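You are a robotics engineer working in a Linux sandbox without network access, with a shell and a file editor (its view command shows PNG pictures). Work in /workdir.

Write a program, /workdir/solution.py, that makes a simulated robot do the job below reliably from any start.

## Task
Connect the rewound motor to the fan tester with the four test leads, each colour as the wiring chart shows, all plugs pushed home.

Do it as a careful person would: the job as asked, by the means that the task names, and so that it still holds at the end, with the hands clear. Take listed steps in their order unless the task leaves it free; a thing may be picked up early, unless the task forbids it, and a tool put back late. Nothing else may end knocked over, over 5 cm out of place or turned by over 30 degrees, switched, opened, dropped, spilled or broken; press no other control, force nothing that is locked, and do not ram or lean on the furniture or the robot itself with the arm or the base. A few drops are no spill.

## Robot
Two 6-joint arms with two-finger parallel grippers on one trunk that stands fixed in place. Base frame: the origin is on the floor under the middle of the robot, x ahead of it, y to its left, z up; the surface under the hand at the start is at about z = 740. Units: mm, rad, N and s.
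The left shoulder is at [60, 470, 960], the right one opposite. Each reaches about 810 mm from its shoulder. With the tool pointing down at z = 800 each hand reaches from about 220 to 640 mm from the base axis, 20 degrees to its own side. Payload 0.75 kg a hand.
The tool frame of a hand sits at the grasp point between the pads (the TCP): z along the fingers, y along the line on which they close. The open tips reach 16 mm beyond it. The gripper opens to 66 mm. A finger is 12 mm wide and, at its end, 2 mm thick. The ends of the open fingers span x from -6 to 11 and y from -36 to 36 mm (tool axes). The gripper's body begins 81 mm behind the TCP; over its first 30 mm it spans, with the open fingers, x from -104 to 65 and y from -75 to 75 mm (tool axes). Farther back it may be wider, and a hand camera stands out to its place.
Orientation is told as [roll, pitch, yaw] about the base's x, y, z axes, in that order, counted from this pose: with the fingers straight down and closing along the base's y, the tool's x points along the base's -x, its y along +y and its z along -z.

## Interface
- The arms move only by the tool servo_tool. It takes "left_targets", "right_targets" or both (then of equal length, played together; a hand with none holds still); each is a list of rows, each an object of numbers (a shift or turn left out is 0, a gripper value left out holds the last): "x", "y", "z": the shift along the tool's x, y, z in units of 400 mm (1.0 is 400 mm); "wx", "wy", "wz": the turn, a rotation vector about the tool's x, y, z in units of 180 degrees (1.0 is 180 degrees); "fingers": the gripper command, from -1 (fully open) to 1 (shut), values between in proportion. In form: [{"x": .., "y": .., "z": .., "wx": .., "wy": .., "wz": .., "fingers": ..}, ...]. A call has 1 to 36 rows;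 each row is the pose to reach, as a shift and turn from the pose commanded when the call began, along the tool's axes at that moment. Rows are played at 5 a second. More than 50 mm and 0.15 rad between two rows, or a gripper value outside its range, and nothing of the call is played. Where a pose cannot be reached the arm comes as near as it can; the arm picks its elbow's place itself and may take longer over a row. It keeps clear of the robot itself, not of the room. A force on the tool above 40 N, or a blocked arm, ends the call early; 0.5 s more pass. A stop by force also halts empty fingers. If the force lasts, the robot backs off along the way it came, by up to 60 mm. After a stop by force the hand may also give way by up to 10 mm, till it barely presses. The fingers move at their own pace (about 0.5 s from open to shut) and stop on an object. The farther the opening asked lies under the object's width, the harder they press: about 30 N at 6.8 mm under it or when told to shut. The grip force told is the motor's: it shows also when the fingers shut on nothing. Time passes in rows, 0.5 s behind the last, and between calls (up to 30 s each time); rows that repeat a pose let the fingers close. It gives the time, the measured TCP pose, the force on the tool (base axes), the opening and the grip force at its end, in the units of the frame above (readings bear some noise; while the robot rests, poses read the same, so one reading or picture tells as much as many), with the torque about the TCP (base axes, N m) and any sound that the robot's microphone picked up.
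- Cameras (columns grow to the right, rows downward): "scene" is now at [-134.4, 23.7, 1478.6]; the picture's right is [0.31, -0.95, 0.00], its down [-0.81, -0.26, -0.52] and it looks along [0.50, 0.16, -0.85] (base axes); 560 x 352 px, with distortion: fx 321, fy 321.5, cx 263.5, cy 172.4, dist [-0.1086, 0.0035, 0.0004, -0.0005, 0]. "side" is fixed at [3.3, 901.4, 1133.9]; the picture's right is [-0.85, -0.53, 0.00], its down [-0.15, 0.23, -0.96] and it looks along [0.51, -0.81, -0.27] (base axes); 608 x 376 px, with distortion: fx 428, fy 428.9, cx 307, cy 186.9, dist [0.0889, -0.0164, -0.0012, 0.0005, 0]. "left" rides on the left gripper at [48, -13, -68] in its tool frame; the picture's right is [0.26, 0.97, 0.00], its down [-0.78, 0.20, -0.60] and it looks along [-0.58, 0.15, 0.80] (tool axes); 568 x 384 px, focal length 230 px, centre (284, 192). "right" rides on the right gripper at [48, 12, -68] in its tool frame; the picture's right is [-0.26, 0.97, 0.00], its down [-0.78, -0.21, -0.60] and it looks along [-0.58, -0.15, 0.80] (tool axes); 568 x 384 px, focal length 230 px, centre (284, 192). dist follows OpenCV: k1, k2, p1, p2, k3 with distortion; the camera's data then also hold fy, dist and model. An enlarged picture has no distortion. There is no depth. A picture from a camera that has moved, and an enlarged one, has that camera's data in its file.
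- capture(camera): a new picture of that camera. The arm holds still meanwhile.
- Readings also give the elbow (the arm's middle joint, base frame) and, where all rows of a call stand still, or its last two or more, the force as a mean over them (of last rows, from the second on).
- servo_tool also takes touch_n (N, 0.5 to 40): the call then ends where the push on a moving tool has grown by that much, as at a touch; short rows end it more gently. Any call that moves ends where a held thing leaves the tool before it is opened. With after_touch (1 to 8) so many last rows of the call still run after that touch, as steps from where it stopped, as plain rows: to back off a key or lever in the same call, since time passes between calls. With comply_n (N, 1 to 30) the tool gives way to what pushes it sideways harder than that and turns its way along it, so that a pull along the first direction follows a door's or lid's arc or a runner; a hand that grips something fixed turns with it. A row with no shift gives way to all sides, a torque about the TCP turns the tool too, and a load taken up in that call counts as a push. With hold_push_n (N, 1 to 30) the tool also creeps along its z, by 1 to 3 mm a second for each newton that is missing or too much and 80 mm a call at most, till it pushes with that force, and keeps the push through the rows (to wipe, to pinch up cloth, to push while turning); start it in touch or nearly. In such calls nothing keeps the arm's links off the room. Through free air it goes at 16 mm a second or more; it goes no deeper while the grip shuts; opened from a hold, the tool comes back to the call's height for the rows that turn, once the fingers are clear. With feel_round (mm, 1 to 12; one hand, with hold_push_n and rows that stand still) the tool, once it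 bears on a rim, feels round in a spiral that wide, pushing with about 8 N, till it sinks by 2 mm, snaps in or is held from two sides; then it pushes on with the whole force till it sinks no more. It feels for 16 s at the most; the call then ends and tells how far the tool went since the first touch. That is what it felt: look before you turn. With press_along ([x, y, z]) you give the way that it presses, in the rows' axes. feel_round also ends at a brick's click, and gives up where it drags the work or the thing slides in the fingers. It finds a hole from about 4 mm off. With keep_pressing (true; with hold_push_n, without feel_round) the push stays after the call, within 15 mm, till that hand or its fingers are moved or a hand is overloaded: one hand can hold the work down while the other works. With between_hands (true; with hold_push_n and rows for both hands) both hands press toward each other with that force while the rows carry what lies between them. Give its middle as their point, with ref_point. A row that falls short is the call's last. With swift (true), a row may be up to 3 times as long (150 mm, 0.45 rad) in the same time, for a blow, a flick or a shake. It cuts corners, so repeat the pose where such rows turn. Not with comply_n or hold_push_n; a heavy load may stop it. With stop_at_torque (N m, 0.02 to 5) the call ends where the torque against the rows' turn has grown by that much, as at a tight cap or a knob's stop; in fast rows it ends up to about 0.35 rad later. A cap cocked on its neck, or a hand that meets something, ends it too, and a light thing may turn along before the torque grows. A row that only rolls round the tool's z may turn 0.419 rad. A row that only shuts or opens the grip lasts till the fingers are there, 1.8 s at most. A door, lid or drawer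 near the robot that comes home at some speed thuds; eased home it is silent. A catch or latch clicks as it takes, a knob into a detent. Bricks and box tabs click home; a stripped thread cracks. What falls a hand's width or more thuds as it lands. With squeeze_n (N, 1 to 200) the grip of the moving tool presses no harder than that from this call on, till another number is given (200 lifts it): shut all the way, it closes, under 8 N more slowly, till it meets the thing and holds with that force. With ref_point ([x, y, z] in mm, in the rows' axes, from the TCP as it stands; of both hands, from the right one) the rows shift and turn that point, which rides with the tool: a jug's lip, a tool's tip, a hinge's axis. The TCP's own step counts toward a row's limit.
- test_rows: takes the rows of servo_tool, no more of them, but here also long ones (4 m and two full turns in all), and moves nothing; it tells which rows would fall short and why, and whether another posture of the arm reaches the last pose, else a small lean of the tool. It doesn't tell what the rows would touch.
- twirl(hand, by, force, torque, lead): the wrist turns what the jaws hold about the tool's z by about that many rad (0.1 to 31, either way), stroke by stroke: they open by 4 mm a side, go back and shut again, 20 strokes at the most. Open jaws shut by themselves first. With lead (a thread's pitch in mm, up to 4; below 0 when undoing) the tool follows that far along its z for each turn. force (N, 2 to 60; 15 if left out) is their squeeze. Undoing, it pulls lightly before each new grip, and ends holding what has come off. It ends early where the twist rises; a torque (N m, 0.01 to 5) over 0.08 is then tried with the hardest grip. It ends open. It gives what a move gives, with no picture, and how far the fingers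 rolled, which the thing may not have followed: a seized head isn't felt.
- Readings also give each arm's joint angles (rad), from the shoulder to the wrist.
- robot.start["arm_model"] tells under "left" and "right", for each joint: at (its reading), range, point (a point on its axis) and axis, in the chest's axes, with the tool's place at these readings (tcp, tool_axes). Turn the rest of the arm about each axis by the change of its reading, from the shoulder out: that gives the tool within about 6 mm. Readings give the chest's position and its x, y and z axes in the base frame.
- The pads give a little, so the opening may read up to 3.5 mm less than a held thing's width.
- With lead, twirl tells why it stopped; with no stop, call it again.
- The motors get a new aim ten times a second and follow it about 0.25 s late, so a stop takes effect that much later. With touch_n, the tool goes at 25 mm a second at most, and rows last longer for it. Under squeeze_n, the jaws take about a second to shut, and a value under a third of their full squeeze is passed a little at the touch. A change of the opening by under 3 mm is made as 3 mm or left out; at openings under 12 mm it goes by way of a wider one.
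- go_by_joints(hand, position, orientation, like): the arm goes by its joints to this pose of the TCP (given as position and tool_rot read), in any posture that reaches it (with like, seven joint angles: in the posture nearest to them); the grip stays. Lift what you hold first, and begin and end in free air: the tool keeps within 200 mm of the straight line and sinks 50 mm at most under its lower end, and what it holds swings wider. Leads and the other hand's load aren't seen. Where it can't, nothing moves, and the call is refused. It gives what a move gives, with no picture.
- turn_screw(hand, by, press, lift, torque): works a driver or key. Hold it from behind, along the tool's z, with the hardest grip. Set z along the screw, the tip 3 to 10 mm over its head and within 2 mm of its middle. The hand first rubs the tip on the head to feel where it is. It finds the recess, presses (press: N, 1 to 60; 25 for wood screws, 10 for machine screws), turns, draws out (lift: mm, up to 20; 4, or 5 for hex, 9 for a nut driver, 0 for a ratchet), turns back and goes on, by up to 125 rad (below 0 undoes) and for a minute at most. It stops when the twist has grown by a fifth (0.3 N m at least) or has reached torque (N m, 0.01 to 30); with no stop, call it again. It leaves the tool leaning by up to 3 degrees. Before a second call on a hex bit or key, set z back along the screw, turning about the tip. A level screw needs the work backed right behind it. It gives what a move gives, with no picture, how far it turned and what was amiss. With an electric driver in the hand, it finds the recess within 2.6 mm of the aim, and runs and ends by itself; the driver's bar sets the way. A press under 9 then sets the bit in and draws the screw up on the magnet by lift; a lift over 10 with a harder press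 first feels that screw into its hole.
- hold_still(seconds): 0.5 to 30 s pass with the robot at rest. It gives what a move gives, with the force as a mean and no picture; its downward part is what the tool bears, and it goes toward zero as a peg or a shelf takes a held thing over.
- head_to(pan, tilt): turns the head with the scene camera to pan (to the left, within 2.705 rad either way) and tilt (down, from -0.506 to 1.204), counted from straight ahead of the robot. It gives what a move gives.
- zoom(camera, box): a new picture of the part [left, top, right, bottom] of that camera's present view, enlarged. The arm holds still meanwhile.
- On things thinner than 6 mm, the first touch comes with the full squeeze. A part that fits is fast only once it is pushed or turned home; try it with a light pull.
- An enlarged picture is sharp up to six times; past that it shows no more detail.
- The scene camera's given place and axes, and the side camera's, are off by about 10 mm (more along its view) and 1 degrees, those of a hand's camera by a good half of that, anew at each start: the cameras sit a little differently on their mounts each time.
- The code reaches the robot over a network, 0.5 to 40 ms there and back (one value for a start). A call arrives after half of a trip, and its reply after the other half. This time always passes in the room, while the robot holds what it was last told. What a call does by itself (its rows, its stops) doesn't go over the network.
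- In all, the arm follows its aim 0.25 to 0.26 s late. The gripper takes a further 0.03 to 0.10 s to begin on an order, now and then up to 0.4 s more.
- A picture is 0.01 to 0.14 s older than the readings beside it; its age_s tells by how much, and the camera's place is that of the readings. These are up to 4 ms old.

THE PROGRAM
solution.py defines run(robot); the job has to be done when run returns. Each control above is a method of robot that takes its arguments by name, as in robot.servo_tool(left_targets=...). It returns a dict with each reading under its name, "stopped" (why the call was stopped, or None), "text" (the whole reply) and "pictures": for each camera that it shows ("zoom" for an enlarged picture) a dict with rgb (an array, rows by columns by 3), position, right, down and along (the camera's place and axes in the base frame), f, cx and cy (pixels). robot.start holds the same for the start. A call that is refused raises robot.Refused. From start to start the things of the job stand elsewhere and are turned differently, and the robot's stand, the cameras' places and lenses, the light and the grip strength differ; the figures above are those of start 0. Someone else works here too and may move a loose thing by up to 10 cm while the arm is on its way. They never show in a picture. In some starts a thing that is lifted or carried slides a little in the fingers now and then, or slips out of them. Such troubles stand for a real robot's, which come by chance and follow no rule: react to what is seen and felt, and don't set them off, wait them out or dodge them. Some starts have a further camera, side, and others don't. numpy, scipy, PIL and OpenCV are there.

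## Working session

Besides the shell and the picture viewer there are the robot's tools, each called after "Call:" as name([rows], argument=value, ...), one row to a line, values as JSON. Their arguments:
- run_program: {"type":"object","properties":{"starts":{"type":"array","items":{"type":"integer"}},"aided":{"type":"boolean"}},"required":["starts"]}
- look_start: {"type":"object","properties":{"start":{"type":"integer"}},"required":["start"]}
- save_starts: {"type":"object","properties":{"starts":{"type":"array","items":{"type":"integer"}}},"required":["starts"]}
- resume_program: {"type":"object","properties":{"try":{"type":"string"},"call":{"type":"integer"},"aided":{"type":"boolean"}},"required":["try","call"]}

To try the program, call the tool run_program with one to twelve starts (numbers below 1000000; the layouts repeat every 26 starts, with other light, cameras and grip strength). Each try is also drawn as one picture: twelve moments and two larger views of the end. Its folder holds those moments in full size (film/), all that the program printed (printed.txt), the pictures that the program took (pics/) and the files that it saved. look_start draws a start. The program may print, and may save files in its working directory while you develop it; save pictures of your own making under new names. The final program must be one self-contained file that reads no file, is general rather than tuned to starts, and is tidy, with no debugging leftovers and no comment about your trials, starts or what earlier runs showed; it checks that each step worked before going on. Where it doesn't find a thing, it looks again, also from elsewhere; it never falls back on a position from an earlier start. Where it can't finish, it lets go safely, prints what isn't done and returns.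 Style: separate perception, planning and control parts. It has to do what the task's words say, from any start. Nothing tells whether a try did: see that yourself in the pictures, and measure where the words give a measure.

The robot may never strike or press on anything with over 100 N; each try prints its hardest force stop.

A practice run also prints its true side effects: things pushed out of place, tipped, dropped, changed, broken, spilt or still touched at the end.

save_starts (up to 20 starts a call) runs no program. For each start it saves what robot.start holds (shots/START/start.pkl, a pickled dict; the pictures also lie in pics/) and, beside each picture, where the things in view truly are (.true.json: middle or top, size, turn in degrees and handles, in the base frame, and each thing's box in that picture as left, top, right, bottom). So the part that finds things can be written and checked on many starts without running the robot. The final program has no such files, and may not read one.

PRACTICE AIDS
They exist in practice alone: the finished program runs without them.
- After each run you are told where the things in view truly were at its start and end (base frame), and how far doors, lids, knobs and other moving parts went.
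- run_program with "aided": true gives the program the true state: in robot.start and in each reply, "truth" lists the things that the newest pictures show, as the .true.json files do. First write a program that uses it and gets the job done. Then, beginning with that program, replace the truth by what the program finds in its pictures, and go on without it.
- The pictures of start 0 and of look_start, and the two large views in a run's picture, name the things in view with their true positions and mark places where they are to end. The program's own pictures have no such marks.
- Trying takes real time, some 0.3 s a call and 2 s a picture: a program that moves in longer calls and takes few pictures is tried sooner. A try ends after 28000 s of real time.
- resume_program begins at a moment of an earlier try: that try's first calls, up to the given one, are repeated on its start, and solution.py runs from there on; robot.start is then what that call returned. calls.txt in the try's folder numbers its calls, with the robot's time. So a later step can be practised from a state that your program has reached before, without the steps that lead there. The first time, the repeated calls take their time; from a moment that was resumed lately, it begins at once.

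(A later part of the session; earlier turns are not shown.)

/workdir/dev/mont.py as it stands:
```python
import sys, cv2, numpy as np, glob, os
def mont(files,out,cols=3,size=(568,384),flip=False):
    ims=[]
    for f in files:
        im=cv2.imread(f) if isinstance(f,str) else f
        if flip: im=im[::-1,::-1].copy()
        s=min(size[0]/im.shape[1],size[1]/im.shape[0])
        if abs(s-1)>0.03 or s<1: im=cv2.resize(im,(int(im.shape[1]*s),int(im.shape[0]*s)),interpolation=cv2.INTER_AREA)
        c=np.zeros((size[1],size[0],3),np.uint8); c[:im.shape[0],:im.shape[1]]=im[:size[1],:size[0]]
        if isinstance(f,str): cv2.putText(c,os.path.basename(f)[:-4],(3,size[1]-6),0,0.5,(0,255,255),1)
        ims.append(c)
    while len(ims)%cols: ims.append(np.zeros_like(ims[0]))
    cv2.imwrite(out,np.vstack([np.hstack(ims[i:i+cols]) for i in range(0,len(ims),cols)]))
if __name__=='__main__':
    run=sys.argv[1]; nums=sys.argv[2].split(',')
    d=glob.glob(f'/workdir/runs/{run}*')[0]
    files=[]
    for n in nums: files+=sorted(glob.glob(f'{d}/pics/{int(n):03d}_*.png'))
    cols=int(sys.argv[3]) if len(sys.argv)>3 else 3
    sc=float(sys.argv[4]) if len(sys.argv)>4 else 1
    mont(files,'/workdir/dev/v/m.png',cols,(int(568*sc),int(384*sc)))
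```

```bash
cd /workdir/dev; cat src/p_skills.py
```

```text
# =================================================================================================
# Control: taking a plug and putting it into a socket
# =================================================================================================

def holds_plug(arm):
    return BODY_WIDTH - 4 < arm.opening < BODY_WIDTH + 1.5


def sight_plug(arm, colour, expected):
    """The plug near its expected pose as the hand's camera sees it, and whether a cord lies over it."""
    view = arm.look(cube(expected.position, 75))
    found = find_plugs(view, colour, expected.position[:2], (100, 100))
    log("sight", [(s, p.position - expected.position, wrapped(p.heading - expected.heading) / DEG) for s, p in found])  #DBG
    for _, plug in found:
        askew = wrapped(2 * (plug.heading - expected.heading)) / 2
        if np.linalg.norm(plug.position - expected.position) < 85 and abs(askew) < 25 * DEG:
            guess = level_pose(*plug.position, expected.heading + askew)
            plug, view = refit_plug(arm, colour, guess, rough=True)
            if plug is not guess:
                if lies_reversed(view, colour, plug):
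                    plug = plug @ Pose(axes=turn("z", np.pi))
                return plug, lies_under_cord(view, colour, plug)
    raise Setback(f"the {colour} plug is not where it was seen")


def refit_plug(arm, colour, plug, rough=False):
    """The lying plug's pose from a close look, and that view. The pose stays if the look tells nothing."""
    spread = (10, 10, 8, 0.05, 0.05, 0.2) if rough else (4, 4, 3, 0.05, 0.05, 0.05)
    for reach, window in ((15, 32), (36, 52)) if rough else ((15, 22),):
        view = arm.look(cube(plug.position, window))
        fit = fit_lying_plug(view, colour, plug, spread, reach)
        log("refit", fit.pose.position, Rotation.from_matrix(fit.pose.axes).as_euler("ZXY") / DEG, fit.share, fit.count)  #DBG
        dbg(view, "plug", plugpts(view, fit.pose))  #DBG
        if fit.share > 0.55 and fit.count > 30:
            return fit.pose, view
    return plug, view


def get_astride(arm, colour, grasp, plug):
    """From above, lower the open fingers to the bench at both sides of the plug.

    Where they land on something, such as another lead, they try a little farther along. Returns
    about the pose that the plug will have in the tool frame.
    """
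    for shift, highest in ((0, 4), (3, 4), (-2, 4)) if grasp.by_pin else ((0, 4), (-7, 5), (6, 6.5)):
        trial = replace(grasp, ahead=grasp.ahead + shift)
        arm.settle(trial.tool(plug, 28), 3.0, 2)
        plug, _ = refit_plug(arm, colour, plug)
        arm.edge_to(trial.tool(plug, 17), DOWN, FINGERTIPS, 1.5, 3)
        arm.land(trial.tool(plug), np.arange(4.5, -5, -1.5))
        plug, _ = refit_plug(arm, colour, plug)
        along, aside, above = (arm.pose @ FINGERTIPS - trial.tool(plug) @ FINGERTIPS) @ plug.level.axes
        log("astride", along, aside, above, arm.force)  #DBG
        if abs(along) < (3.5 if grasp.by_pin else 6) and abs(aside) < 6 and above < highest:
            return trial.held @ Pose((-along, 0, -above))
        arm.go(arm.pose.shifted((0, 0, 36)), stride=10.0)
    raise Setback(f"the fingers did not get astride the {colour} plug")


def take_plug(arm, colour, grasp, plug, boxes):
    """From the grasp's standoff, pick the sighted plug up. Returns about its pose in the tool frame."""
    arm.settle(grasp.tool(plug, 55), 4.0, 2)
    plug, view = refit_plug(arm, colour, plug, rough=True)
    if lies_reversed(view, colour, plug):
        raise Setback(f"the {colour} plug lies the other way round")
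    if abs(plug_roll(plug)) > 15 * DEG and not grasp.by_pin:
        cost, suited = plan_grasp(grasp.squared, plug, boxes)
        log("ROLLED", plug_roll(plug) / DEG, cost, suited and suited.roll / DEG)  #DBG
        if cost < np.inf:
            grasp = suited
            arm.go(grasp.tool(plug, 55), opening=grasp.opening)
            plug, _ = refit_plug(arm, colour, plug, rough=True)
    held = get_astride(arm, colour, grasp, plug)
    arm.play([arm.pose.shifted(0.7 * grasp.rise * grasp.by_pin * DOWN)] * 4, 0.0, squeeze_n=10)
    log("soft width", arm.opening, arm.force)  #DBG
    arm.grip(0.0, squeeze_n=200)
    log("width", arm.opening, arm.force)  #DBG
    if not arm.holding or arm.opening > BODY_WIDTH + 6:
        arm.grip(grasp.opening)
        raise Setback(f"the fingers did not close on the {colour} plug alone")
    arm.go(*plan_lift(grasp, arm.pose, plug, boxes), stride=12.0)
    return held


def let_go(arm):
    """Lower what the hand holds till it touches, and open the fingers."""
    if arm.holding:
        arm.play([arm.pose.shifted((arm.pose.position[2] - BENCH_Z + 10) * DOWN)], stride=4.0, touch_n=4)
    if arm.opening < SOCKET_OPENING - 3:
        arm.grip(SOCKET_OPENING)


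def refit_held(arm, colour, held):
    """The held plug's pose in the tool frame from a close look, and that view."""
    view = arm.look(cube(arm.pose @ held @ (8, 0, 0), 16))
    fit = fit_held_plug(view, colour, held)
    log("held", fmt(held.step_to(fit.pose)), "abs", fmt(Grasp("left", 20 * DEG).held.step_to(fit.pose)), fit.share, fit.count)  #DBG
    dbg(view, "held", plugpts(view, arm.pose @ fit.pose))  #DBG
    if not holds_plug(arm) or fit.count < 20 or fit.share < 0.5 or fit.pose.axes[2, 0] > np.sin(43 * DEG):
        raise Setback(f"the {colour} plug does not sit well in the fingers")
    return fit.pose, view


def refit_standing(arm, colour, plug):
    """The pose of a plug in its socket from a close look. It keeps the axes given."""
    view = arm.look(cube(plug.position, 26))
    fit = fit_lying_plug(view, colour, plug, (10, 10, 10, 0.4, 0.05, 0.05))
    log("standing fit", fit.pose.position, Rotation.from_matrix(fit.pose.axes).as_euler("ZYX") / DEG, fit.share, fit.count)  #DBG
    dbg(view, "plug", plugpts(view, fit.pose))  #DBG
    if fit.share < 0.45:
        raise Setback(f"the {colour} plug is not seen in its socket")
    return Pose(fit.pose.position, plug.axes)


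def sight_bare_panel(arm, panel):
    """A panel's pose as the empty hand sees it from an overlook, or None if its words are not read."""
    face = panel.pose
    for doubt in (45, 5):
        view = arm.look(face @ grid((-doubt, doubt), (-110 - doubt, 110 + doubt), (-20, 40)))
        face, _, read = locate_sockets(view, panel, face)
    return face if read else None


class Insertion:
    """Brings a held plug from the lookout into its socket.

    face is the panel's pose as this hand sees it, which is some millimetres from the head's.
    """

    def __init__(self, arm, colour, held, panel, socket, approach):
        self.arm, self.colour, self.held = arm, colour, held
        self.panel, self.socket, self.roll, self.wriggle = panel, socket, approach.roll, approach.wriggle
        self.face, self.bias, self.snaps = panel.pose, np.array(SIGHT_BIAS), arm.robot.heard["snap"]

    @property
    def snapped(self):
        return self.arm.robot.heard["snap"] > self.snaps

    @property
    def inward(self):
        return self.face.axes[:, 0]

    @property
    def tip(self):
        """The pin's tip from the middle of the hole's mouth, in the panel's axes."""
        seen = self.face.inverse @ self.arm.pose @ self.held @ (PIN_TIP, 0, 0)
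        return seen + self.bias - (0, SOCKET_Y[self.socket], 0)

    def tool_at(self, gap):
        return facing(self.face @ Pose(-self.bias), self.socket, self.roll, gap) @ self.held.inverse

    def start_push(self):
        """A push into the panel at the pin's tip or, once that is inside, at the hole's mouth."""
        return Push(self.arm, self.inward, self.arm.pose @ self.held @ (PIN_TIP - max(self.tip[0], 0), 0, 0))

    def insert(self):
        """Put the held plug into the socket, push it home and let go."""
        self.sight_panel()
        self.come_near()
        for _ in range(8):
            if self.line_up():
                push = self.start_push()
                if self.enter(push):
                    self.panel.plugs[self.socket] = self.colour
                    self.panel.proud.add(self.socket)
                    return self.seat(push)
                try:
                    self.learn_from_miss()
                finally:
                    push.apply(0, push.travel - 6)
        raise Setback(f"the {self.colour} plug's pin did not find its hole")

    def reseat(self):
        """With open fingers, take hold of the plug that stands proud in the socket, push it home and let go."""
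        self.sight_panel()
        plug = facing(self.face, self.socket, self.roll, -PROUD_DEPTH)
        for above in (45, 18):
            self.arm.settle(plug.shifted((0, 0, above)) @ self.held.inverse, 2.0)
            plug = refit_standing(self.arm, self.colour, plug)
        self.arm.edge_to(plug.shifted((0, 0, 14)) @ self.held.inverse, DOWN, FINGERTIPS, 1.5, 3)
        self.arm.go(plug @ self.held.inverse, stride=4.0)
        self.arm.grip(0.0)
        self.seat(self.start_push())

    def seat(self, push):
        """Press the plug home and let go."""
        try:
            if self.arm.holding:
                self.press(push)
        finally:
            self.arm.grip(SOCKET_OPENING)
            if self.snapped:
                self.panel.proud.discard(self.socket)

    def sight_panel(self):
        """Find the row of sockets, looking again from higher up while its words are hidden."""
        for shift in ((0, 0, 35), (0, -45 * SIDES[self.arm.side], 0), None):
            view = self.arm.look(self.face @ grid((-15, 15), (-125, 125), (-30, 45)))
            hide_plug(view, self.arm.pose @ self.held)
            face, likeness, read = locate_sockets(view, self.panel, self.face)
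            if read or (not shift and likeness > 0.8):
                log("twist", fmt(self.face.step_to(face)))  #DBG
                self.face = face
                return
            if shift:
                self.arm.go(self.arm.pose.shifted(self.face.axes @ shift), stride=15.0)
        raise Setback(f"the {self.panel.name}'s sockets are not where they were seen")

    def measure(self):
        """Look at the plug and the sockets anew. Tells if enough of the sockets was seen.

        A single ring tells little of its distance, so the fit keeps close to the pose known so far.
        """
        wide = self.arm.look(self.face @ grid((0,), (-85, 85), (-15, 15)))
        self.held, close = refit_held(self.arm, self.colour, self.held)
        for view in (wide, close):
            hide_plug(view, self.arm.pose @ self.held)
            hide_standing_plugs(view, self.face, self.panel.plugs.keys() - {self.socket})
        shifts = sorted(grid(*[(0, 7, -7, 14, -14)] * 2, (0,)), key=np.linalg.norm)
        fit = best_fit((fit_sockets([close, wide], self.face @ Pose(shift), (1, 1, 1, 0.01, 0.01, 0.01),
                                    (6, 4, 2, 1, 1), self.face) for shift in shifts), 0.6)
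        dbg(close, "near", ringpts(fit.pose) + plugpts(close, self.arm.pose @ self.held)); dbg(wide, "wide", ringpts(fit.pose))  #DBG
        log("measure", fmt(self.face.step_to(fit.pose)), fit.share, fit.count)  #DBG
        seen = fit.share > 0.35 and fit.count >= 15
        if seen:
            self.face = fit.pose
        log("  tip", self.tip)  #DBG
        return seen

    def leeway(self):
        """The extra gap to keep while the hand has still to turn, since the readings' error changes with that."""
        return max(45 * np.linalg.norm(self.arm.pose.step_to(self.tool_at(0))[3:]) - 4, 0)

    def come_near(self):
        """Come down before the socket and find it again, stepping aside where a finger hides it."""
        gap = 15 + self.leeway()
        for aside in (0, 8, 14):
            shift = -aside * SIDES[self.arm.side] * self.face.axes[:, 1]
            self.arm.settle(self.tool_at(gap).shifted(shift), 4.0, 2)
            if self.measure():
                return
        raise Setback(f"the {self.panel.name}'s sockets are out of sight")

    def line_up(self):
        """Bring the pin just before the hole. Tells if it is seen there."""
        self.arm.edge_to(self.tool_at(5 + self.leeway()), self.inward, self.held @ (PIN_TIP, 0, 0), 0.6)
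        self.measure()
        return np.linalg.norm(self.tip[1:]) < 1.0 and self.tip[0] > -9

    def enter(self, push):
        """Ease the pin in, with little force if it misses. Tells if it went in."""
        gap = -self.tip[0]
        for depth in (-1.0, 1.5, 3.5, 5.5, 7.0):
            stopped = push.apply(0.6 * max(depth, 0), gap + depth)
            log("  enter", depth, self.tip, self.arm.force @ self.face.axes)  #DBG
            if stopped or (depth > 2 and self.tip[0] < depth - 2.8):
                break
        log("entered?", self.tip, self.arm.force @ self.face.axes)  #DBG
        return self.tip[0] > 3.0

    def learn_from_miss(self):
        """A pin that stands on the face shows how deep the camera misjudges it."""
        self.measure()
        if abs(self.tip[0]) < 3:
            sight = self.held @ (PIN_TIP, 0, 0) - self.arm.mount.position
            sight = self.arm.pose.axes @ sight @ self.face.axes
            self.bias -= 0.5 * sight * (self.tip[0] - 0.5) / sight[0]
        log("MISSED, bias", self.bias, self.tip)  #DBG

    def press(self, push):
        """Push while rolling the plug to and fro till it snaps home, and let the arm go slack again.

        The rolling frees the pin of its friction, so that it creeps in under less force than would
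        slide the instrument. The force is only raised as far as that creeping needs.
        """
        farthest = push.travel + np.clip(PIN_LENGTH - self.tip[0], 5, PIN_LENGTH) + 14
        force, pace, travels = 3.0, 0.3 + 2.4 * self.wriggle, [push.travel] * 2
        for stroke in range(70):
            part = min((stroke + 1) / 4, 1)
            stopped = push.stroke(part * force, part * self.wriggle * (-1) ** stroke)
            travels.append(push.travel)
            log("  press", force, push.travel, push.sway @ self.face.axes * 0.42, self.arm.force @ self.face.axes)  #DBG
            if stopped or self.snapped or push.travel > farthest:
                break
            force = np.clip(force + np.clip(pace - (travels[-1] - travels[-3]) / 2, -0.5, 0.4), 3, 20)
        log("PUSH", self.panel.name, self.socket, self.arm.side, "snap", int(self.snapped), "F", force, "strokes", stroke + 1, "travel", push.travel - travels[0])  #DBG
        if not stopped:
            if not self.snapped:
                push.stroke(3, 0.0)
            push.apply(0, push.travel - 0.3 * force)
        log("  slack", self.tip, self.arm.force @ self.face.axes)  #DBG
```

```bash
cd /workdir/dev; cat src/t_job.py; cat dbg.py ehead.py
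```

```text
# =================================================================================================
# The job
# =================================================================================================

HEAD_AIMS = ((0.08, 0.8), (0.45, 0.75), (-0.3, 0.75))
PARKING = {side: Pose((320, 540 * sign, 1000), TOOL_DOWN) for side, sign in SIDES.items()}
HAND_STATIONS = (("left", 230, 420), ("left", 230, 200), ("left", 330, 60),
                 ("right", 230, -330), ("right", 230, -120), ("right", 330, -200))
BENCH_MIDDLE, BENCH_EXTENT = (410, 90), (260, 540)
SURE_SCORE, DOUBTFUL_SCORE = 1.08, 0.86
LEAD_REACH, OVER_CORDS = 450.0, BENCH_Z + 135
MOST_ROUNDS, MOST_SETBACKS = 40, 16
MOST_SETBACKS = 9  #DBG


@dataclass
class Task:
    """A loose plug and the socket that it belongs in.

    place is where the search found the plug. sighted tells that a hand's camera has found it
    too, covered that it lay under a cord.
    """
    colour: str
    place: np.ndarray
    plug: Pose
    panel: Panel
    socket: int
    grasp: Grasp = None
    sighted: bool = False
    covered: bool = False


class Job:
    """What is known of the bench, and the steps that connect the leads."""

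    def __init__(self, robot):
        robot = Listener(robot)
        self.heard, self.head = robot.heard, Head(robot)
        self.arms = {side: Arm(robot, side) for side in SIDES}
        self.panels, self.sockets = {}, {}
        self.bench_views, self.failed, self.reseats = [], [], {}

    @property
    def boxes(self):
        return obstacles(self.panels.values())

    def open_panels(self, colour):
        return [panel for panel in self.panels.values() if colour not in panel.plugs.values()]

    def missing(self):
        """The connections that are still to be made, as (colour, instrument)."""
        made = [(colour, panel.name) for panel in self.panels.values()
                for socket, colour in panel.plugs.items() if socket not in panel.proud]
        return [pair for pair in itertools.product(COLOURS, INSTRUMENT_BLOCKS) if pair not in made]

    def run(self):
        """Work on till everything is connected or there were too many setbacks."""
        setbacks = 0
        for _ in range(MOST_ROUNDS):
            if not self.missing() or setbacks >= MOST_SETBACKS:
                break
            for step in (self.work, self.withdraw, self.inspect):
                try:
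                    step()
                except Setback as setback:
                    print(f"Setback: {setback}.")
                    setbacks += 1

    def work(self):
        """Do the next thing. A plug that stands proud goes first, unless it has withstood three tries."""
        if not self.sockets:
            self.get_ready()
            self.find_panels()
            self.calibrate()
            self.read_chart()
        for panel in self.panels.values():
            self.track_panel(panel)
        loose = any(self.open_panels(colour) for colour in COLOURS)
        for panel in self.panels.values():
            for socket in panel.proud:
                if len(self.reseats.setdefault((panel.name, socket), [])) < 3 or not loose:
                    return self.reseat(panel, socket)
        return self.carry_out(self.choose())

    # ---- moving about

    def travel(self, arm, goal, **options):
        arm.go(*plan_route(arm.side, arm.pose, goal, self.boxes), **options)

    def park(self, arm):
        if np.linalg.norm(arm.pose.position - PARKING[arm.side].position) > 40:
            self.travel(arm, PARKING[arm.side])

    def take_turn(self, side):
        """The arm on this side, with the other one parked."""
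        for other in self.arms.values():
            if other.side != side:
                self.park(other)
        return self.arms[side]

    def withdraw(self):
        """Draw both hands back from whatever they are at and up out of the cords, and park them."""
        for arm in self.arms.values():
            if arm.pose.position[2] < BENCH_Z + 90:
                back = arm.pose @ Pose((0, 0, -70))
                arm.play([back, back.shifted((0, 0, max(OVER_CORDS - back.position[2], 0)))], stride=15.0)
            for _ in range(3):
                try:
                    self.park(arm)
                    break
                except Setback:
                    arm.play([arm.pose.shifted((-30, 0, 60))], stride=15.0)

    def get_ready(self):
        """Calibrate each hand's camera over the bare bench, and clear the head's view."""
        for side, arm in self.arms.items():
            for x, y in ((360, 400), (300, 300), (380, 500)):
                self.travel(arm, Pose((x, y * SIDES[side], 950), TOOL_DOWN), opening=WIDE_OPEN)
                if arm.calibrate():
                    break
            self.park(arm)

    # ---- looking

    def cameras(self):
        """Cameras to search with, one after another; each is brought into place first."""
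        self.head.aim(*HEAD_AIMS[0])
        yield self.head
        for side, x, y in HAND_STATIONS:
            self.travel(self.take_turn(side), Pose((x, y, 950), TOOL_DOWN), opening=WIDE_OPEN)
            yield self.arms[side]
        self.park(self.arms[side])
        for aim in HEAD_AIMS[1:]:
            self.head.aim(*aim)
            yield self.head

    def find_panels(self):
        for camera in self.cameras():
            for y in (80, 280, -120):
                view = camera.look(grid((380, 660), (y - 190, y + 190), (SOCKET_Z,)))
                for score, face in find_socket_rows(view, (520, y), (190, 230)):
                    if all(np.linalg.norm(face.position - p.pose.position) > 100 for p in self.panels.values()):
                        close = camera.look(face @ grid((0,), (-120, 120), (-30, 45)))
                        for _, face in find_socket_rows(close, face.position[:2], (40, 130)):
                            panel = describe_panel(close, fit_upright(close, face))
                            self.panels.setdefault(panel.name, panel)
                            log("panel", panel.name, score, panel.pose.position, panel.pose.heading / DEG)  #DBG
                if len(self.panels) == 2:
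                    return
        raise Setback("the motor's and the tester's sockets were not both found")

    def calibrate(self):
        """Find the joints' offsets and the head's shift, from how each hand sees the panel on its side."""
        sightings = []
        self.adopt(*fit_offsets(sightings))
        for side, panel in zip(SIDES, sorted(self.panels.values(), key=lambda panel: -panel.pose.position[1])):
            self.track_panel(panel)
            arm, by_head = self.take_turn(side), panel.pose.shifted(-self.head.shift)
            for overlook in overlooks(side):
                if risk(side, [panel.pose @ overlook], self.boxes, doubt=20.0) < np.inf:
                    self.travel(arm, panel.pose @ overlook, opening=WIDE_OPEN)
                    if seen := sight_bare_panel(arm, panel):
                        log("GAP", side, fmt(panel.pose.step_to(seen)))  #DBG
                        sightings.append(Sighting(side, arm.reading, by_head, arm.pose.inverse @ seen))
                        self.adopt(*fit_offsets(sightings))
                    else: log("GAP", side, "not seen")  #DBG
            self.park(arm)
            self.track_panel(panel)
            if np.linalg.norm(panel.pose.position - self.head.shift - by_head.position) > 8:
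                raise Setback(f"the {panel.name} was moved while the hand looked at it")

    def adopt(self, offsets, shift):
        """Take on the joints' offsets and the head's shift."""
        log("adopt", offsets["left"] / DEG, offsets["right"] / DEG, shift)  #DBG
        for side, arm in self.arms.items():
            arm.offsets = offsets[side]
        for panel in self.panels.values():
            panel.pose = panel.pose.shifted(shift - self.head.shift)
        self.head.shift = shift

    def read_chart(self):
        middle = np.mean([panel.pose.position for panel in self.panels.values()], 0) + (260, 0, 150)
        for camera in self.cameras():
            bars = find_chart_bars(camera.look(middle + grid((0,), (-450, 450), (-180, 220))), middle)
            if bars:
                view = camera.look(np.concatenate([cube(end, 115) * (0, 1, 1) + (middle[0], 0, 0)
                                                   for bar in bars.values() for end in bar]))
                bars = find_chart_bars(view, middle)
            if bars:
                sockets = {name: match_words(chart_words(view, bars, end), self.panels[name].words)
                           for end, name in enumerate(("motor", "tester"))}
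                log("chart", sockets)  #DBG
                if all(sockets.values()):
                    self.sockets = sockets
                    return
        raise Setback("the wiring chart could not be read")

    def track_panel(self, panel):
        """Look with the head whether an instrument has moved."""
        self.head.aim(*HEAD_AIMS[0])
        panel.pose = follow_panel(self.head.look(panel.pose @ grid((0,), (-200, 200), (-125, 140))), panel)

    def survey_bench(self, camera):
        """Look over the bench anew, with the instruments and the plugs in them left out."""
        tiles = [grid((190, 620), (y - 270, y + 270), (PLUG_Z,)) for y in (320, -130)]
        self.bench_views = [camera.look(tile) for tile in (tiles if camera is self.head else [None])]
        for view, box in itertools.product(self.bench_views, self.boxes[1:]):
            view.hide(np.maximum(box.corners, (-np.inf, -np.inf, BENCH_Z + 22)), 0)

    def loose_plugs(self, colour, least_score):
        found = [plug for view in self.bench_views for plug in find_plugs(view, colour, BENCH_MIDDLE, BENCH_EXTENT)]
        log("lying", colour, [(s, p.position[:2], p.heading / DEG) for s, p in best_apart(found, 0.8)])  #DBG
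        plugs = []
        for score, plug in best_apart(found):
            failures = self.failures(colour, plug.position)
            sure = score > SURE_SCORE or any(task.sighted for task in failures)
            if len(failures) < (5 if sure else 1 if score > least_score else 0):
                plugs.append(plug)
        return plugs

    def check_plugs(self, panel, sockets):
        """Forget those of the sockets' plugs that are not seen standing there, so that they are done again."""
        view = self.head.look(panel.pose @ grid((-120, 0), (-130, 130), (-50, 40)))
        for socket in list(sockets):
            if not shows_plug(view, panel.pose, socket, panel.plugs[socket]):
                del panel.plugs[socket]
                panel.proud.discard(socket)

    def inspect(self):
        """Look at the plugs that stand proud; at all of them once all seems done or one was heard to pop."""
        thorough = self.heard["pop"] or not self.missing()
        for panel in self.panels.values():
            if thorough or panel.proud:
                self.track_panel(panel)
                self.check_plugs(panel, panel.plugs if thorough else panel.proud)
        self.heard["pop"] = 0

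    # ---- choosing

    def failures(self, colour, place):
        """The tasks that came to nothing with a plug of this colour at this place."""
        return [task for task in self.failed if task.colour == colour and np.linalg.norm(task.place - place) < 20]

    def lead_tasks(self, colour, least_score):
        """The loose plugs of a lead with their sockets, each with a rank; the least goes first.

        Plugs near the instruments go first, before other leads come to hang over them.
        """
        panels = self.open_panels(colour)
        plugs = self.loose_plugs(colour, least_score)[:len(panels)]

        def way(plug, panel):
            return np.linalg.norm(facing(panel.pose, self.sockets[panel.name][colour], 0, 15).position - plug.position)

        def rank(plug, panel):
            dragged = max(max(way(other, panel) for other in plugs) - LEAD_REACH, 0)
            return (min(box.distance(plug.position) for box in self.boxes[1:]) + dragged
                    + 300 * max(len(self.failures(colour, plug.position)) - 2, 0))

        order = min(itertools.permutations(panels), key=lambda order: sum(map(way, plugs, order)))
        return [(rank(plug, panel), Task(colour, plug.position, plug, panel, self.sockets[panel.name][colour]))
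                for plug, panel in zip(plugs, order)]

    def plan(self, task):
        """Give the task a grasp. Tells if there is one."""
        failed = [failure.grasp for failure in self.failures(task.colour, task.place)]
        grasp = plan_pickup(task.plug, task.panel.pose, task.socket, self.boxes, failed, task.covered)
        log("CHOICE", task.colour, task.panel.name, 0.0 if grasp else np.inf, grasp and (grasp.side, grasp.tilt / DEG, grasp.roll / DEG, grasp.skew / DEG, grasp.ahead, grasp.towing), "call", CALLS[0])  #DBG
        task.grasp = grasp or task.grasp
        return grasp is not None

    def choose(self):
        """The next task, with its grasp."""
        for least_score, camera in ((s, camera) for s in (SURE_SCORE, DOUBTFUL_SCORE) for camera in self.cameras()):
            self.survey_bench(camera)
            ranked = [entry for colour in COLOURS if self.open_panels(colour)
                      for entry in self.lead_tasks(colour, least_score)]
            for _, task in sorted(ranked, key=lambda entry: entry[0]):
                if self.plan(task):
                    return task
        raise Setback("no loose plug was found within reach")

    # ---- connecting

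    def reach_for(self, task):
        """Bring a hand over the plug; returns the plug's pose as that hand sees it.

        The grasp is planned anew where the plug proves to lie elsewhere, out of the grasp's reach,
        the other way round or under a cord.
        """
        for _ in range(4):
            arm = self.take_turn(task.grasp.side)
            self.travel(arm, task.grasp.standoff(task.plug), opening=task.grasp.opening)
            seen, covered = sight_plug(arm, task.colour, task.plug)
            task.sighted, gap = True, task.plug.step_to(seen.level)
            log("SEEN", fmt(gap), strain(arm.side, task.grasp.tool(seen)))  #DBG
            elsewhere = np.linalg.norm(gap[:2]) > 35 or strain(arm.side, task.grasp.tool(seen)) == np.inf
            if not elsewhere and abs(gap[5]) < np.pi / 2 and (task.covered or not covered):
                return seen
            task.plug = level_pose(*(seen if elsewhere else task.plug).position[:2], PLUG_Z, seen.heading)
            task.covered |= covered
            if not self.plan(task):
                break
        raise Setback(f"the {task.colour} plug can't be taken as it lies")

    def carry_out(self, task):
        """Take the plug and push it home. If it doesn't get into its socket, it is laid on the bench."""
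        held = None
        try:
            seen = self.reach_for(task)
            arm = self.arms[task.grasp.side]
            held = take_plug(arm, task.colour, task.grasp, seen, self.boxes)
            if not task.grasp.towing:
                held, view = refit_held(arm, task.colour, held)
                if lies_under_cord(view, task.colour, arm.pose @ held):
                    let_go(arm)
                    raise Setback(f"another lead came along with the {task.colour} plug")
                self.connect(arm, task, held)
        except Setback as setback:  #DBG
            log("TROUBLE", setback, "call", CALLS[0])  #DBG
            raise  #DBG
        finally:
            if task.socket not in task.panel.plugs:
                self.failed.append(task)
                self.lay_aside(self.arms[task.grasp.side], task, held or task.grasp.held)

    def connect(self, arm, task, held):
        if (held.inverse @ FINGERTIPS)[2] > BODY_WIDTH / 2 - 3.5:
            raise Setback(f"the {task.colour} plug is held by too little of it")
        self.track_panel(task.panel)
        cost, approach = plan_insertion(arm.side, held, task.panel.pose, task.socket, self.boxes)
        log("insertion", cost, approach and (approach.wriggle / DEG, approach.roll / DEG))  #DBG
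        if cost >= LAYOVER_COST:
            raise Setback(f"the {task.colour} plug has to be taken anew to reach its socket")
        self.travel(arm, lookout(arm.side, task.panel.pose, task.socket, approach.roll), stride=25.0)
        Insertion(arm, task.colour, held, task.panel, task.socket, approach).insert()

    def reseat(self, panel, socket):
        """Take a plug that stands proud anew, and push it home."""
        colour, tried = panel.plugs[socket], self.reseats[panel.name, socket]
        log("RESEAT", colour, panel.name, "call", CALLS[0])  #DBG
        boxes = obstacles(self.panels.values(), (panel.name, socket))
        cost, (grasp, approach) = plan_regrasp(panel.pose, socket, boxes, tried)
        tried.append(grasp)
        if cost < np.inf:
            arm = self.take_turn(grasp.side)
            self.travel(arm, lookout(arm.side, panel.pose, socket, approach.roll), opening=SOCKET_OPENING + 6)
            Insertion(arm, colour, grasp.held, panel, socket, approach).reseat()
        if socket in panel.proud:
            raise Setback(f"the {colour} plug still stands proud of the {panel.name}")

    def lay_aside(self, arm, task, held):
        """Lay the plug, if the hand holds it, on a free part of the bench or else where it was."""
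        woods = [(view, colour_mask(view, "wood")) for view in self.bench_views]
        patch, brink = grid(np.arange(-28, 29, 4), np.arange(-24, 25, 3), (-4,)), grid((-65,), range(-40, 41, 4), (-6,))

        def bare(points):
            return max(view.warp(wood, points).mean() for view, wood in woods)

        def clutter(plug):
            return 1 - bare(plug @ patch) * (1.0 if bare(plug.position + brink) > 0.4 else 0.6)

        try:
            if arm.holding:
                place = plan_layover(arm.side, arm.pose, held, task.panel.pose, task.socket, self.boxes, clutter)
                log("lay aside", place and (place.position, place.heading / DEG))  #DBG
                self.travel(arm, (place or task.plug).shifted((0, 0, 50)) @ held.inverse, stride=25.0)
                arm.settle((place or task.plug).shifted((0, 0, 25)) @ held.inverse, 3.0)
        finally:
            let_go(arm)


def run(robot):
    job = Job(robot)
    job.run()
    for colour, name in job.missing():
        print(f"Not done: the {colour} lead is not plugged into the {name}.")
    if not job.missing():
        print("All eight plugs are home, as the wiring chart shows.")

np.set_printoptions(precision=1,suppress=True,linewidth=250)
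LOG=[]
def _f(x):
    if isinstance(x,(float,np.floating)): return f"{x:.2f}"
    if isinstance(x,(list,tuple)): return "("+" ".join(_f(y) for y in x)+")"
    return str(x)
def log(*a):
    with open('log.txt','a') as f: f.write(" ".join(_f(x) for x in a)+"\n")
def fmt(s): return f"{s[:3]}{s[3:]/DEG}"
N=[0]
def dbg(view,name,clouds):
    im=view.rgb.astype(np.uint8).copy()
    for pts in clouds:
        for p in np.clip(view.project(pts),-999,9999): cv2.circle(im,(int(round(p[0]*16)),int(round(p[1]*16))),8,(0,255,0),-1,shift=4)
    N[0]+=1; cv2.imwrite(f"d{N[0]:03d}_{name}.jpg",im[:,:,::-1],[cv2.IMWRITE_JPEG_QUALITY,92]); log(f"      d{N[0]:03d}_{name}") if name in('plug','near','high') else None
def plugpts(view,pose): return [pose@convex_outline(view,pose,c,2.0)[0] for c in (PLUG_BODY,PLUG_PIN,PLUG_SLEEVE)]
def ringpts(pose): return [pose@(circle(r,n)+(0,y,0)) for y in SOCKET_Y for r,n in ((RING_RADIUS,24),(HOLE_RADIUS,8))]
_print=print
def print(*a): _print(*a); log("PRINT",*a)
CALLS=[0]
def trace(control,reply):
    CALLS[0]+=1
    for line in reply["text"].splitlines():
        if line.startswith("heard"): log("  ",line,"call",CALLS[0])
    if reply.get("stopped") and "as much as was asked" not in reply["stopped"]: log("   stopped:",reply["stopped"][:110],"call",CALLS[0])
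    if control=="capture" or control=="zoom": TRUTH[0]=reply.get("truth")
TRUTH=[None]
def truth_of(*names):
    t=TRUTH[0]
    if not t: return ""
    t=t['things'] if isinstance(t,dict) else t
    return [(x['name'][:6],np.array(x['centre']),x.get('yaw')) for x in t if any(n in x['name'] for n in names)]

def things(r):
    t=r['truth']; return t['things'] if isinstance(t,dict) else t
class Bare(Arm):
    def __init__(s,robot,side):
        s.robot,s.side,s.twist=Listener(robot),side,Pose(); s.read(robot.start)
    def read(s,r): Arm.read(s,r); s.reply=r
class Exp:
    def __init__(s,robot,side,col,head,inst,depth):
        s.robot,s.col,s.inst=robot,col,inst; s.a=a=Bare(robot,side); s.A=turn('z',head*DEG); s.n=s.A[:,0]; s.p0=a.pose; s.d0=depth
        s.pt=a.pose.inverse@(a.pose@(0,0,13)+29*s.n)
    def off(s): return (s.a.pose@s.pt-s.p0@s.pt)@s.A+(s.d0,0,0)
    def show(s,tag):
        a=s.a; _print(tag,s.off(),Rotation.from_matrix(a.pose.axes@s.p0.axes.T).as_rotvec()@s.A/DEG,'F',np.round(a.force@s.A),a.robot.heard["snap"],(a.reply['stopped'] or '')[30:60])
    def tr(s):
        T=things(s.robot.capture(camera='scene'))+things(s.robot.capture(camera=s.a.side))
        _print({(*t['centre'],t['yaw'] if t['name']==s.inst else t['tilt']) for t in T if t['name']==s.inst or t['name']==s.col+' test plug' and t['centre'][2]>770})
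def thrust(push,steps,**opt):
    arm=push.arm; pivot=Pose(push.start@push.point); poses=[]; here=joint_angles(arm.side,arm.reading); rows=[]
    for force,travel in steps:
        place=push.start.shifted(travel*push.direction)
        wrench=force*np.r_[push.direction,np.cross(arm.reading.axes@push.point,push.direction)]
        aim=joint_angles(arm.side,place)+jacobian(arm.side,arm.reading).T@wrench/JOINT_STIFFNESS
        st=arm.reading.step_to(arm_frames(arm.side,here+wrapped(aim-push.aim))[2]); _print('   row',st[:3],st[3:]/DEG)
        rows.append(dict(zip(("x","y","z","wx","wy","wz"),(st/np.repeat((400,np.pi),3)).tolist())))
    push.aim=aim; r=arm.robot.servo_tool(**{arm.side+'_targets':rows},**opt); arm.read(r); return r['stopped']
class Again:
    """A robot whose start holds fresh pictures, for resumed tries."""
    def __init__(s,robot):
        s.robot=robot; r=dict(robot.hold_still(seconds=0.5)); r['pictures']={c:robot.capture(camera=c)['pictures'][c] for c in ('left','right')}; s.start=r
    def __getattr__(s,n): return getattr(s.robot,n)
def apply2(push,force,travel,swing=(0,0,0),hold=1):
    """force: vector in base axes"""
    arm,pivot=push.arm,Pose(push.start@push.point)
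    place=(pivot.stepped(np.r_[travel*push.direction,swing])@pivot.inverse)@push.start
    wrench=np.r_[force,np.cross(arm.reading.axes@push.point,force)]
    aim=joint_angles(arm.side,place)+jacobian(arm.side,arm.reading).T@wrench/JOINT_STIFFNESS
    turns,push.aim=wrapped(aim-push.aim),aim
    return arm.play([arm_frames(arm.side,joint_angles(arm.side,arm.reading)+turns)[2]@arm.twist]*hold)
class Push2(Push):
    FR=np.zeros(6)
    def __init__(s,arm,direction,point):
        Push.__init__(s,arm,direction,point); s.aim=arm.reading; s.joints=joint_angles(arm.side,arm.reading)
        s.lead=s.ways=np.sign(joint_angles(arm.side,arm.reading.shifted(4*direction))-s.joints); s.twist=0
    def apply(s,force,travel,twist=0):
        arm,pivot=s.arm,Pose(s.start@s.point)
        place=(pivot.stepped(np.r_[travel*s.direction,twist*s.direction])@pivot.inverse)@s.start
        wrench=force*np.r_[s.direction,np.cross(place.axes@s.point,s.direction)]
        joints=joint_angles(arm.side,place)
        if twist!=s.twist: s.ways=np.sign(wrapped(joints-s.joints))
        s.joints,s.twist=joints,twist
        aim=arm_frames(arm.side,joints+jacobian(arm.side,place).T@wrench/JOINT_STIFFNESS+s.FR*(s.ways-s.lead))[2]
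        step,s.aim=s.aim.inverse@aim,aim
        return arm.play([arm.reading@step@arm.twist])
```

```bash
cd /workdir; ls; ls tries 2>/dev/null | tail -30; cat dev/summ.py; cat dev/pic.py; cat dev/t39.py
```

```text
dev
pics
runs
shots
solution.py
start0
import sys,re,glob
for d in sorted(sum((glob.glob(f'/workdir/runs/{a}*') for a in sys.argv[1:]),[]),key=lambda d:(d.split('_start')[0],int(d.split('start')[-1]))):
    print('==',d.split('/')[-1]); row=[]; ent=[]; held=''
    for l in open(d+'/log.txt'):
        n=[float(x) for x in re.findall(r'-?\d+\.?\d*',l)]
        if l.startswith('CHOICE'):
            if row: print(' ',*row)
            w=l.split(); row=[w[1][:3]+'/'+w[2][0], (w[4][1]+' t%.0f r%.0f s%.0f'%tuple(n[1:4])+(' TOW%.0f'%n[4] if 'True' in l else '') if 'inf' not in l else 'inf'),'@'+w[-1]]
        if l.startswith('RESEAT'): print(' ',*row); row=[l.strip()]
        if l.startswith('astride'): row.append('a(%.0f %.0f %.0f)'%tuple(n[:3])); ent=[]
        if l.startswith('insertion'): row.append('i%.0f/%.0f'%(n[-1],n[-2]) if len(n)>2 else 'iNone')
        if l.startswith('held'): held='z%.0f p%.0f'%(n[8],n[10])
        if l.startswith('lookout') and held: row.append(held); held=''
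        if l.startswith('  tip'): last=n
        if l.startswith('  edge'): ent.append(1)
        if l.startswith('entered'): row.append('e%d(%.1f %.1f)>(%.1f %.1f %.1f)'%(len(ent),last[1],last[2],*n[:3])); ent=[]
        if l.startswith('PUSH'): row.append(('SNAP' if n[1] else 'NO')+' F%.0f n%.0f d%.0f'%tuple(n[2:5]))
        if l.startswith('soft width'): row.append('sw%.0f'%n[0])
        if l.startswith('width'): row.append('w%.0f'%n[0])
        if l.startswith('ROLLED') or l.startswith('lay aside'): row.append(l.strip())
        if l.startswith('   stopped'): row.append('[STOP '+l.split(':')[2][1:34]+' '+l.split()[-1]+']')
        if l.startswith('   heard') and 'snap' not in l: row.append('['+l.strip()+']')
        if l.startswith('PRINT'): row.append('<<'+l[6:90].strip()+'>>')
    print(' ',*row)
import glob,re
def pic(run,call):
    """file of the last picture taken up to this call"""
    d=f'/workdir/runs/{run}'; n=0
    for l in open(d+'/calls.txt'):
        w=l.split()
        if w and w[0].isdigit() and int(w[0])<=call and w[-1] in('zoom','capture'): n+=1
    f=sorted((x for x in glob.glob(d+'/pics/*') if not x.endswith('json') and not x.split('/')[-1].startswith('000')),key=lambda x:int(x.split('/')[-1].split('_')[0]))
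    return f[n-1]
import re,glob,sys
from mont import mont
F=[]
for d in sorted(sum((glob.glob(f'/workdir/runs/{a}*') for a in sys.argv[2:]),[])):
    L=open(d+'/log.txt').read().splitlines()
    for i,l in enumerate(L):
        if l.startswith('TROUBLE') and sys.argv[1] in l:
            j=max(k for k in range(i) if re.match(r'\s+d\d+_',L[k])); n=int(re.findall(r'\d+',L[j])[0])
            print(d[-8:],n); [print('    ',x[:150]) for x in L[j-1:i+1]]
            F+=[glob.glob(f'{d}/d{k:03d}_*')[0] for k in (n-1,n,n+1)]
mont(F,'v/a.jpg',6 if len(F)>9 else 3,(330,224) if len(F)>9 else (568,384))
```

```bash
cd /workdir/dev; python3 summ.py 057_start32 057_start34 057_start26 | cut -c1-330; grep -H calibrate ../runs/05[67]*/log.txt | sed 's/.*runs.//' | paste - - | cut -c1-140
```

```text
== 057_start26
  blu/m l t20 r-20 s-15 @53 a(-1 -1 1) sw16 w12 i0/12 z-1 p-0 e4(0.4 0.4)>(5.8 -0.2 -0.4) SNAP F6 n12 d7
  yel/t l t30 r20 s30 @111 a(0 1 2) sw14 w12 lay aside ([410.  -10.  746.5] -57.84) <<Setback: the yellow plug does not sit well in the fingers.>>
  blu/t r t15 r0 s180 TOW0 @144 a(-1 3 -0) sw12 w12 lay aside ([330.   90.  746.5] -91.75)
  yel/m l t20 r0 s0 @177 a(0 -1 1) sw15 w12 i0/12 z1 p0 e2(-0.2 -0.1)>(4.0 0.1 -1.2) SNAP F7 n16 d8
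  yel/t l t30 r0 s0 @238 a(1 0 1) sw12 w12 i-10/12 z0 p10 e4(0.0 -0.3)>(6.5 -0.4 -0.2) SNAP F6 n12 d7
  bla/m l t20 r0 s0 @298 a(0 -2 1) sw13 w12 i5/12 z1 p0 e2(0.6 -0.6)>(7.2 0.8 -0.6) SNAP F4 n8 d5
  red/m l t20 r-5 s0 @350 a(0 -2 1) sw13 w12 i5/12 z1 p1 e2(-0.3 0.2)>(5.6 -0.1 -0.3) SNAP F6 n14 d8
  red/t r t25 r5 s15 @409 a(-1 0 1) sw13 w12 i25/12 z-0 p4 e6(-0.1 -0.0)>(7.4 1.1 0.3) SNAP F4 n8 d6
  bla/t l t30 r0 s0 @470 a(2 2 3) sw12 w12 i5/12 z1 p10 e2(-0.0 0.1)>(7.2 0.5 -0.4) SNAP F5 n10 d6 <<Setback: no loose plug was found within reach.>> <<Setback: no loose plug was found within reach.>> <<Setback: no loose plug was found within reach.>> <<Setback: no loose plug was found within reach.>> <<Setback: no loose plug wa
== 057_start32
  blu/m l t20 r-20 s-15 @61 a(-0 -0 -1) sw15 w14 lay aside ([330.  210.  746.5] 68.13) <<Setback: the blue plug does not sit well in the fingers.>>
  bla/t l t25 r20 s15 @93 a(-1 0 4) sw0 w0 <<Setback: the fingers did not close on the black plug alone.>>
  bla/t l t30 r20 s30 @120 a(2 1 8) a(0 0 4) sw0 w0 <<Setback: the fingers did not close on the black plug alone.>>
  bla/t r t35 r20 s30 @158 ROLLED 17.01 9.41 30.00 a(-14 -4 7) a(-3 2 10) a(-15 -4 6) <<Setback: the fingers did not get astride the black plug.>>
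  bla/t r t35 r20 s30 @204 a(-1 2 3) sw15 w12 i15/12 z-0 p16 e9(0.4 -0.1)>(8.5 0.1 -0.3) SNAP F7 n13 d6
  blu/t r t35 r0 s180 TOW0 @270 a(1 2 1) sw12 w12 lay aside ([ 350.  -150.   746.5] -91.42)
  bla/m l t15 r-15 s0 @300 a(1 -1 -2) sw14 w12 i0/12 z2 p-5 lay aside ([330.  290.  746.5] -6.24) <<Setback: the motor's sockets are out of sight.>>
  red/t r t25 r10 s0 @346 a(-1 -0 1) sw12 w12 i0/12 z0 p6 e3(0.0 -0.5)>(7.2 0.1 -0.1) SNAP F6 n11 d5
  red/m l t20 r-5 s-15 @406 a(-1 -2 -1) sw13 w12 lay aside ([350.  270.  746.5] 72.50) <<Setback: the red plug does not sit well in the fingers.>>
  blu/t r t30 r0 s15 @438 a(-2 -0 1) sw13 w12 i5/12 z-0 p10 e4(-0.1 -0.1)>(5.6 0.0 0.4) SNAP F7 n15 d8
  yel/m l t20 r0 s0 @504 a(0 1 -1) sw12 w12 i0/12 z1 p-1 e7(0.0 -0.3)>(5.4 -0.2 0.1) SNAP F6 n14 d9
  yel/t r t25 r5 s15 @575 a(-2 1 1) sw13 w12 i0/12 z0 p4 e3(0.4 -0.4)>(4.6 0.4 -0.0) SNAP F8 n15 d8
  red/m l t20 r0 s0 @638 a(-13 -1 -1) a(-16 -3 -2) a(-14 -0 -0) <<Setback: the fingers did not get astride the red plug.>>
  red/m l t25 r0 s0 @692 a(-15 -3 1) a(-4 -2 4) sw12 w12 lay aside ([390.  270.  746.5] 79.66) <<Setback: the red plug does not sit well in the fingers.>>
  red/m l t20 r0 s0 @738 a(1 1 -1) sw12 w12 i0/12 z0 p-1 e8(-0.2 -0.7)>(7.9 0.4 -0.9) SNAP F6 n19 d13
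  bla/m l t20 r0 s0 @812 a(1 -0 -0) sw12 w12 i0/12 z1 p-1 e7(0.3 -0.2)>(7.4 0.3 -0.1) SNAP F6 n18 d11 <<Setback: no loose plug was found within reach.>> <<Not done: the blue lead is not plugged into the motor.>>
== 057_start34
  blu/m l t25 r-10 s-15 @60 a(0 -3 1) sw13 w12 i0/12 z-0 p6 e6(-0.8 0.2)>(6.6 0.1 -0.1) SNAP F6 n12 d7
  red/t r t25 r20 s15 @120 a(-2 -0 1) sw16 w12 i5/12 z-1 p5 e6(-0.5 -0.5)>(4.3 1.3 -0.1) SNAP F6 n17 d11
  red/m l t20 r-10 s0 @189 a(-0 0 1) sw13 w12 i5/12 z0 p-0 e2(-0.0 0.0)>(7.4 -0.4 -0.1) SNAP F3 n6 d6
  bla/m l t20 r0 s0 @240 a(-0 -1 0) sw13 w12 i5/12 z1 p1 e4(-0.6 -0.1)>(7.4 0.1 0.1) SNAP F6 n12 d6
  blu/t r t30 r5 s0 @301 a(-1 -0 2) sw12 w12 i10/7 z-0 p10 e8(0.5 0.4)>(5.4 1.6 0.1) SNAP F9 n26 d8
  bla/t l t35 r10 s0 @381
  bla/t r t15 r0 s0 TOW0 @385 <<Setback: the black plug is not where it was seen.>>
  bla/t l t35 r10 s0 @398
  bla/t r t-15 r-5 s0 TOW28 @402
  bla/t r t-15 r30 s0 TOW28 @408
  bla/t r t0 r-20 s0 TOW0 @412 <<Setback: the black plug is not where it was seen.>>
  bla/t r t-30 r0 s0 TOW28 @422
  bla/t r t-15 r-30 s0 TOW28 @426
  bla/t r t-15 r-5 s0 TOW28 @429 <<Setback: the black plug is not where it was seen.>>
  yel/m l t30 r10 s15 @440 a(-1 -2 1) sw12 w12 i-10/12 z-0 p11 e2(-0.2 0.0)>(7.1 -0.6 0.2) SNAP F5 n10 d4
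  yel/t r t30 r-10 s-15 @497 a(-1 0 2) sw12 w12 i5/12 z-0 p10 e2(-0.3 -0.5)>(3.5 1.2 0.1) SNAP F8 n18 d9
  bla/t l t35 r10 s0 @561
  bla/t r t30 r5 s180 TOW28 @565
  bla/t r t-30 r-15 s0 TOW28 @570 <<Setback: the black plug is not where it was seen.>>
  bla/t r t35 r0 s180 TOW0 @578 a(-1 -1 2) sw12 w12 lay aside ([350.   90.  746.5] -93.91)
  bla/t l t25 r5 s0 @609 ROLLED -42.59 2.05 -30.00 a(1 2 -2) sw12 w12 i-5/12 z-1 p6 e2(-0.1 -0.1)>(7.0 -0.3 -0.4) SNAP F6 n12 d7 <<All eight plugs are home, as the wiring chart shows.>>
056_start13/log.txt:calibrate left 0.94	056_start13/log.txt:calibrate right 0.96
056_start19/log.txt:calibrate left 0.93	056_start19/log.txt:calibrate right 0.94
056_start3/log.txt:calibrate left 0.97	056_start3/log.txt:calibrate right 0.93
056_start4/log.txt:calibrate left 0.96	056_start4/log.txt:calibrate right 0.94
056_start7/log.txt:calibrate left 0.87	056_start7/log.txt:calibrate right 0.90
056_start9/log.txt:calibrate left 0.85	056_start9/log.txt:calibrate right 0.94
057_start26/log.txt:calibrate left 0.94	057_start26/log.txt:calibrate right 0.93
057_start27/log.txt:calibrate left 0.75	057_start27/log.txt:calibrate left 0.79
057_start27/log.txt:calibrate left 0.81	057_start27/log.txt:calibrate right 0.87
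057_start28/log.txt:calibrate left 0.90	057_start28/log.txt:calibrate right 0.94
057_start29/log.txt:calibrate left 0.90	057_start29/log.txt:calibrate right 0.99
057_start31/log.txt:calibrate left 0.90	057_start31/log.txt:calibrate right 0.93
057_start32/log.txt:calibrate left 0.06	057_start32/log.txt:calibrate left 0.10
057_start32/log.txt:calibrate left 0.22	057_start32/log.txt:calibrate right 0.85
057_start34/log.txt:calibrate left 0.78	057_start34/log.txt:calibrate left 0.85
057_start34/log.txt:calibrate right 0.91	057_start36/log.txt:calibrate left 0.84
057_start36/log.txt:calibrate right 0.78	057_start36/log.txt:calibrate right 0.81
```

```bash
cd /workdir/dev; head -20 ../runs/057_start32/calls.txt; ls ../runs/057_start32/pics | head -30; cat io_.py; cat mont.py
```

```text
1 7.2 s servo_tool
2 7.2 s capture
3 10.1 s servo_tool
4 10.1 s capture
5 14.7 s servo_tool
6 14.7 s capture
7 17.4 s servo_tool
8 25.1 s servo_tool
9 26.1 s servo_tool
10 26.1 s capture
11 30.0 s servo_tool
12 31.2 s head_to
13 31.2 s capture
14 31.2 s zoom
15 31.7 s zoom
16 31.8 s zoom
17 32.4 s zoom
18 32.8 s zoom
19 32.9 s zoom
20 41.3 s servo_tool
000_left.json
000_left.png
000_right.json
000_right.png
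000_scene.json
000_scene.png
000_side.json
000_side.png
003_left.json
003_left.png
005_left.json
005_left.png
008_left.json
008_left.png
013_right.json
013_right.png
017_scene.json
017_scene.png
018_zoom.json
018_zoom.png
019_zoom.json
019_zoom.png
020_zoom.json
020_zoom.png
021_zoom.json
021_zoom.png
022_zoom.json
022_zoom.png
023_zoom.json
023_zoom.png
import json, cv2, glob, numpy as np, pickle
def load(run,n):
    d=run if '/' in str(run) else sorted(glob.glob(f'/workdir/runs/{run}*'))[0]
    f=glob.glob(f'{d}/pics/{int(n):03d}_*.png')[0]
    return loadf(f)
def loadf(f):
    p=json.load(open(f[:-4]+'.json'))
    for k in ['position','right','down','along','dist']:
        if k in p: p[k]=np.array(p[k],float)
    p['rgb']=cv2.imread(f)[:,:,::-1].copy()
    return p
def start(s): return pickle.load(open(f'/workdir/shots/{s}/start.pkl','rb'))
def things(s):
    th={}
    for f in glob.glob(f'/workdir/shots/{s}/pics/*.true.json'):
        for t in json.load(open(f))['things']: th[(t['name'],tuple(t['centre']))]=t
    return list(th.values())
def save(name,rgb,scale=1):
    if scale!=1: rgb=cv2.resize(rgb,None,fx=scale,fy=scale,interpolation=cv2.INTER_CUBIC)
    cv2.imwrite(f'/workdir/dev/v/{name}.png',rgb[:,:,::-1] if rgb.ndim==3 else rgb)
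import sys, cv2, numpy as np, glob, os
def mont(files,out,cols=3,size=(568,384),flip=False):
    ims=[]
    for f in files:
        im=cv2.imread(f) if isinstance(f,str) else f
        if flip: im=im[::-1,::-1].copy()
        s=min(size[0]/im.shape[1],size[1]/im.shape[0])
        if abs(s-1)>0.03 or s<1: im=cv2.resize(im,(int(im.shape[1]*s),int(im.shape[0]*s)),interpolation=cv2.INTER_AREA)
        c=np.zeros((size[1],size[0],3),np.uint8); c[:im.shape[0],:im.shape[1]]=im[:size[1],:size[0]]
        if isinstance(f,str): cv2.putText(c,os.path.basename(f)[:-4],(3,size[1]-6),0,0.5,(0,255,255),1)
        ims.append(c)
    while len(ims)%cols: ims.append(np.zeros_like(ims[0]))
    cv2.imwrite(out,np.vstack([np.hstack(ims[i:i+cols]) for i in range(0,len(ims),cols)]))
if __name__=='__main__':
    run=sys.argv[1]; nums=sys.argv[2].split(',')
    d=glob.glob(f'/workdir/runs/{run}*')[0]
    files=[]
    for n in nums: files+=sorted(glob.glob(f'{d}/pics/{int(n):03d}_*.png'))
    cols=int(sys.argv[3]) if len(sys.argv)>3 else 3
    sc=float(sys.argv[4]) if len(sys.argv)>4 else 1
    mont(files,'/workdir/dev/v/m.png',cols,(int(568*sc),int(384*sc)))
```

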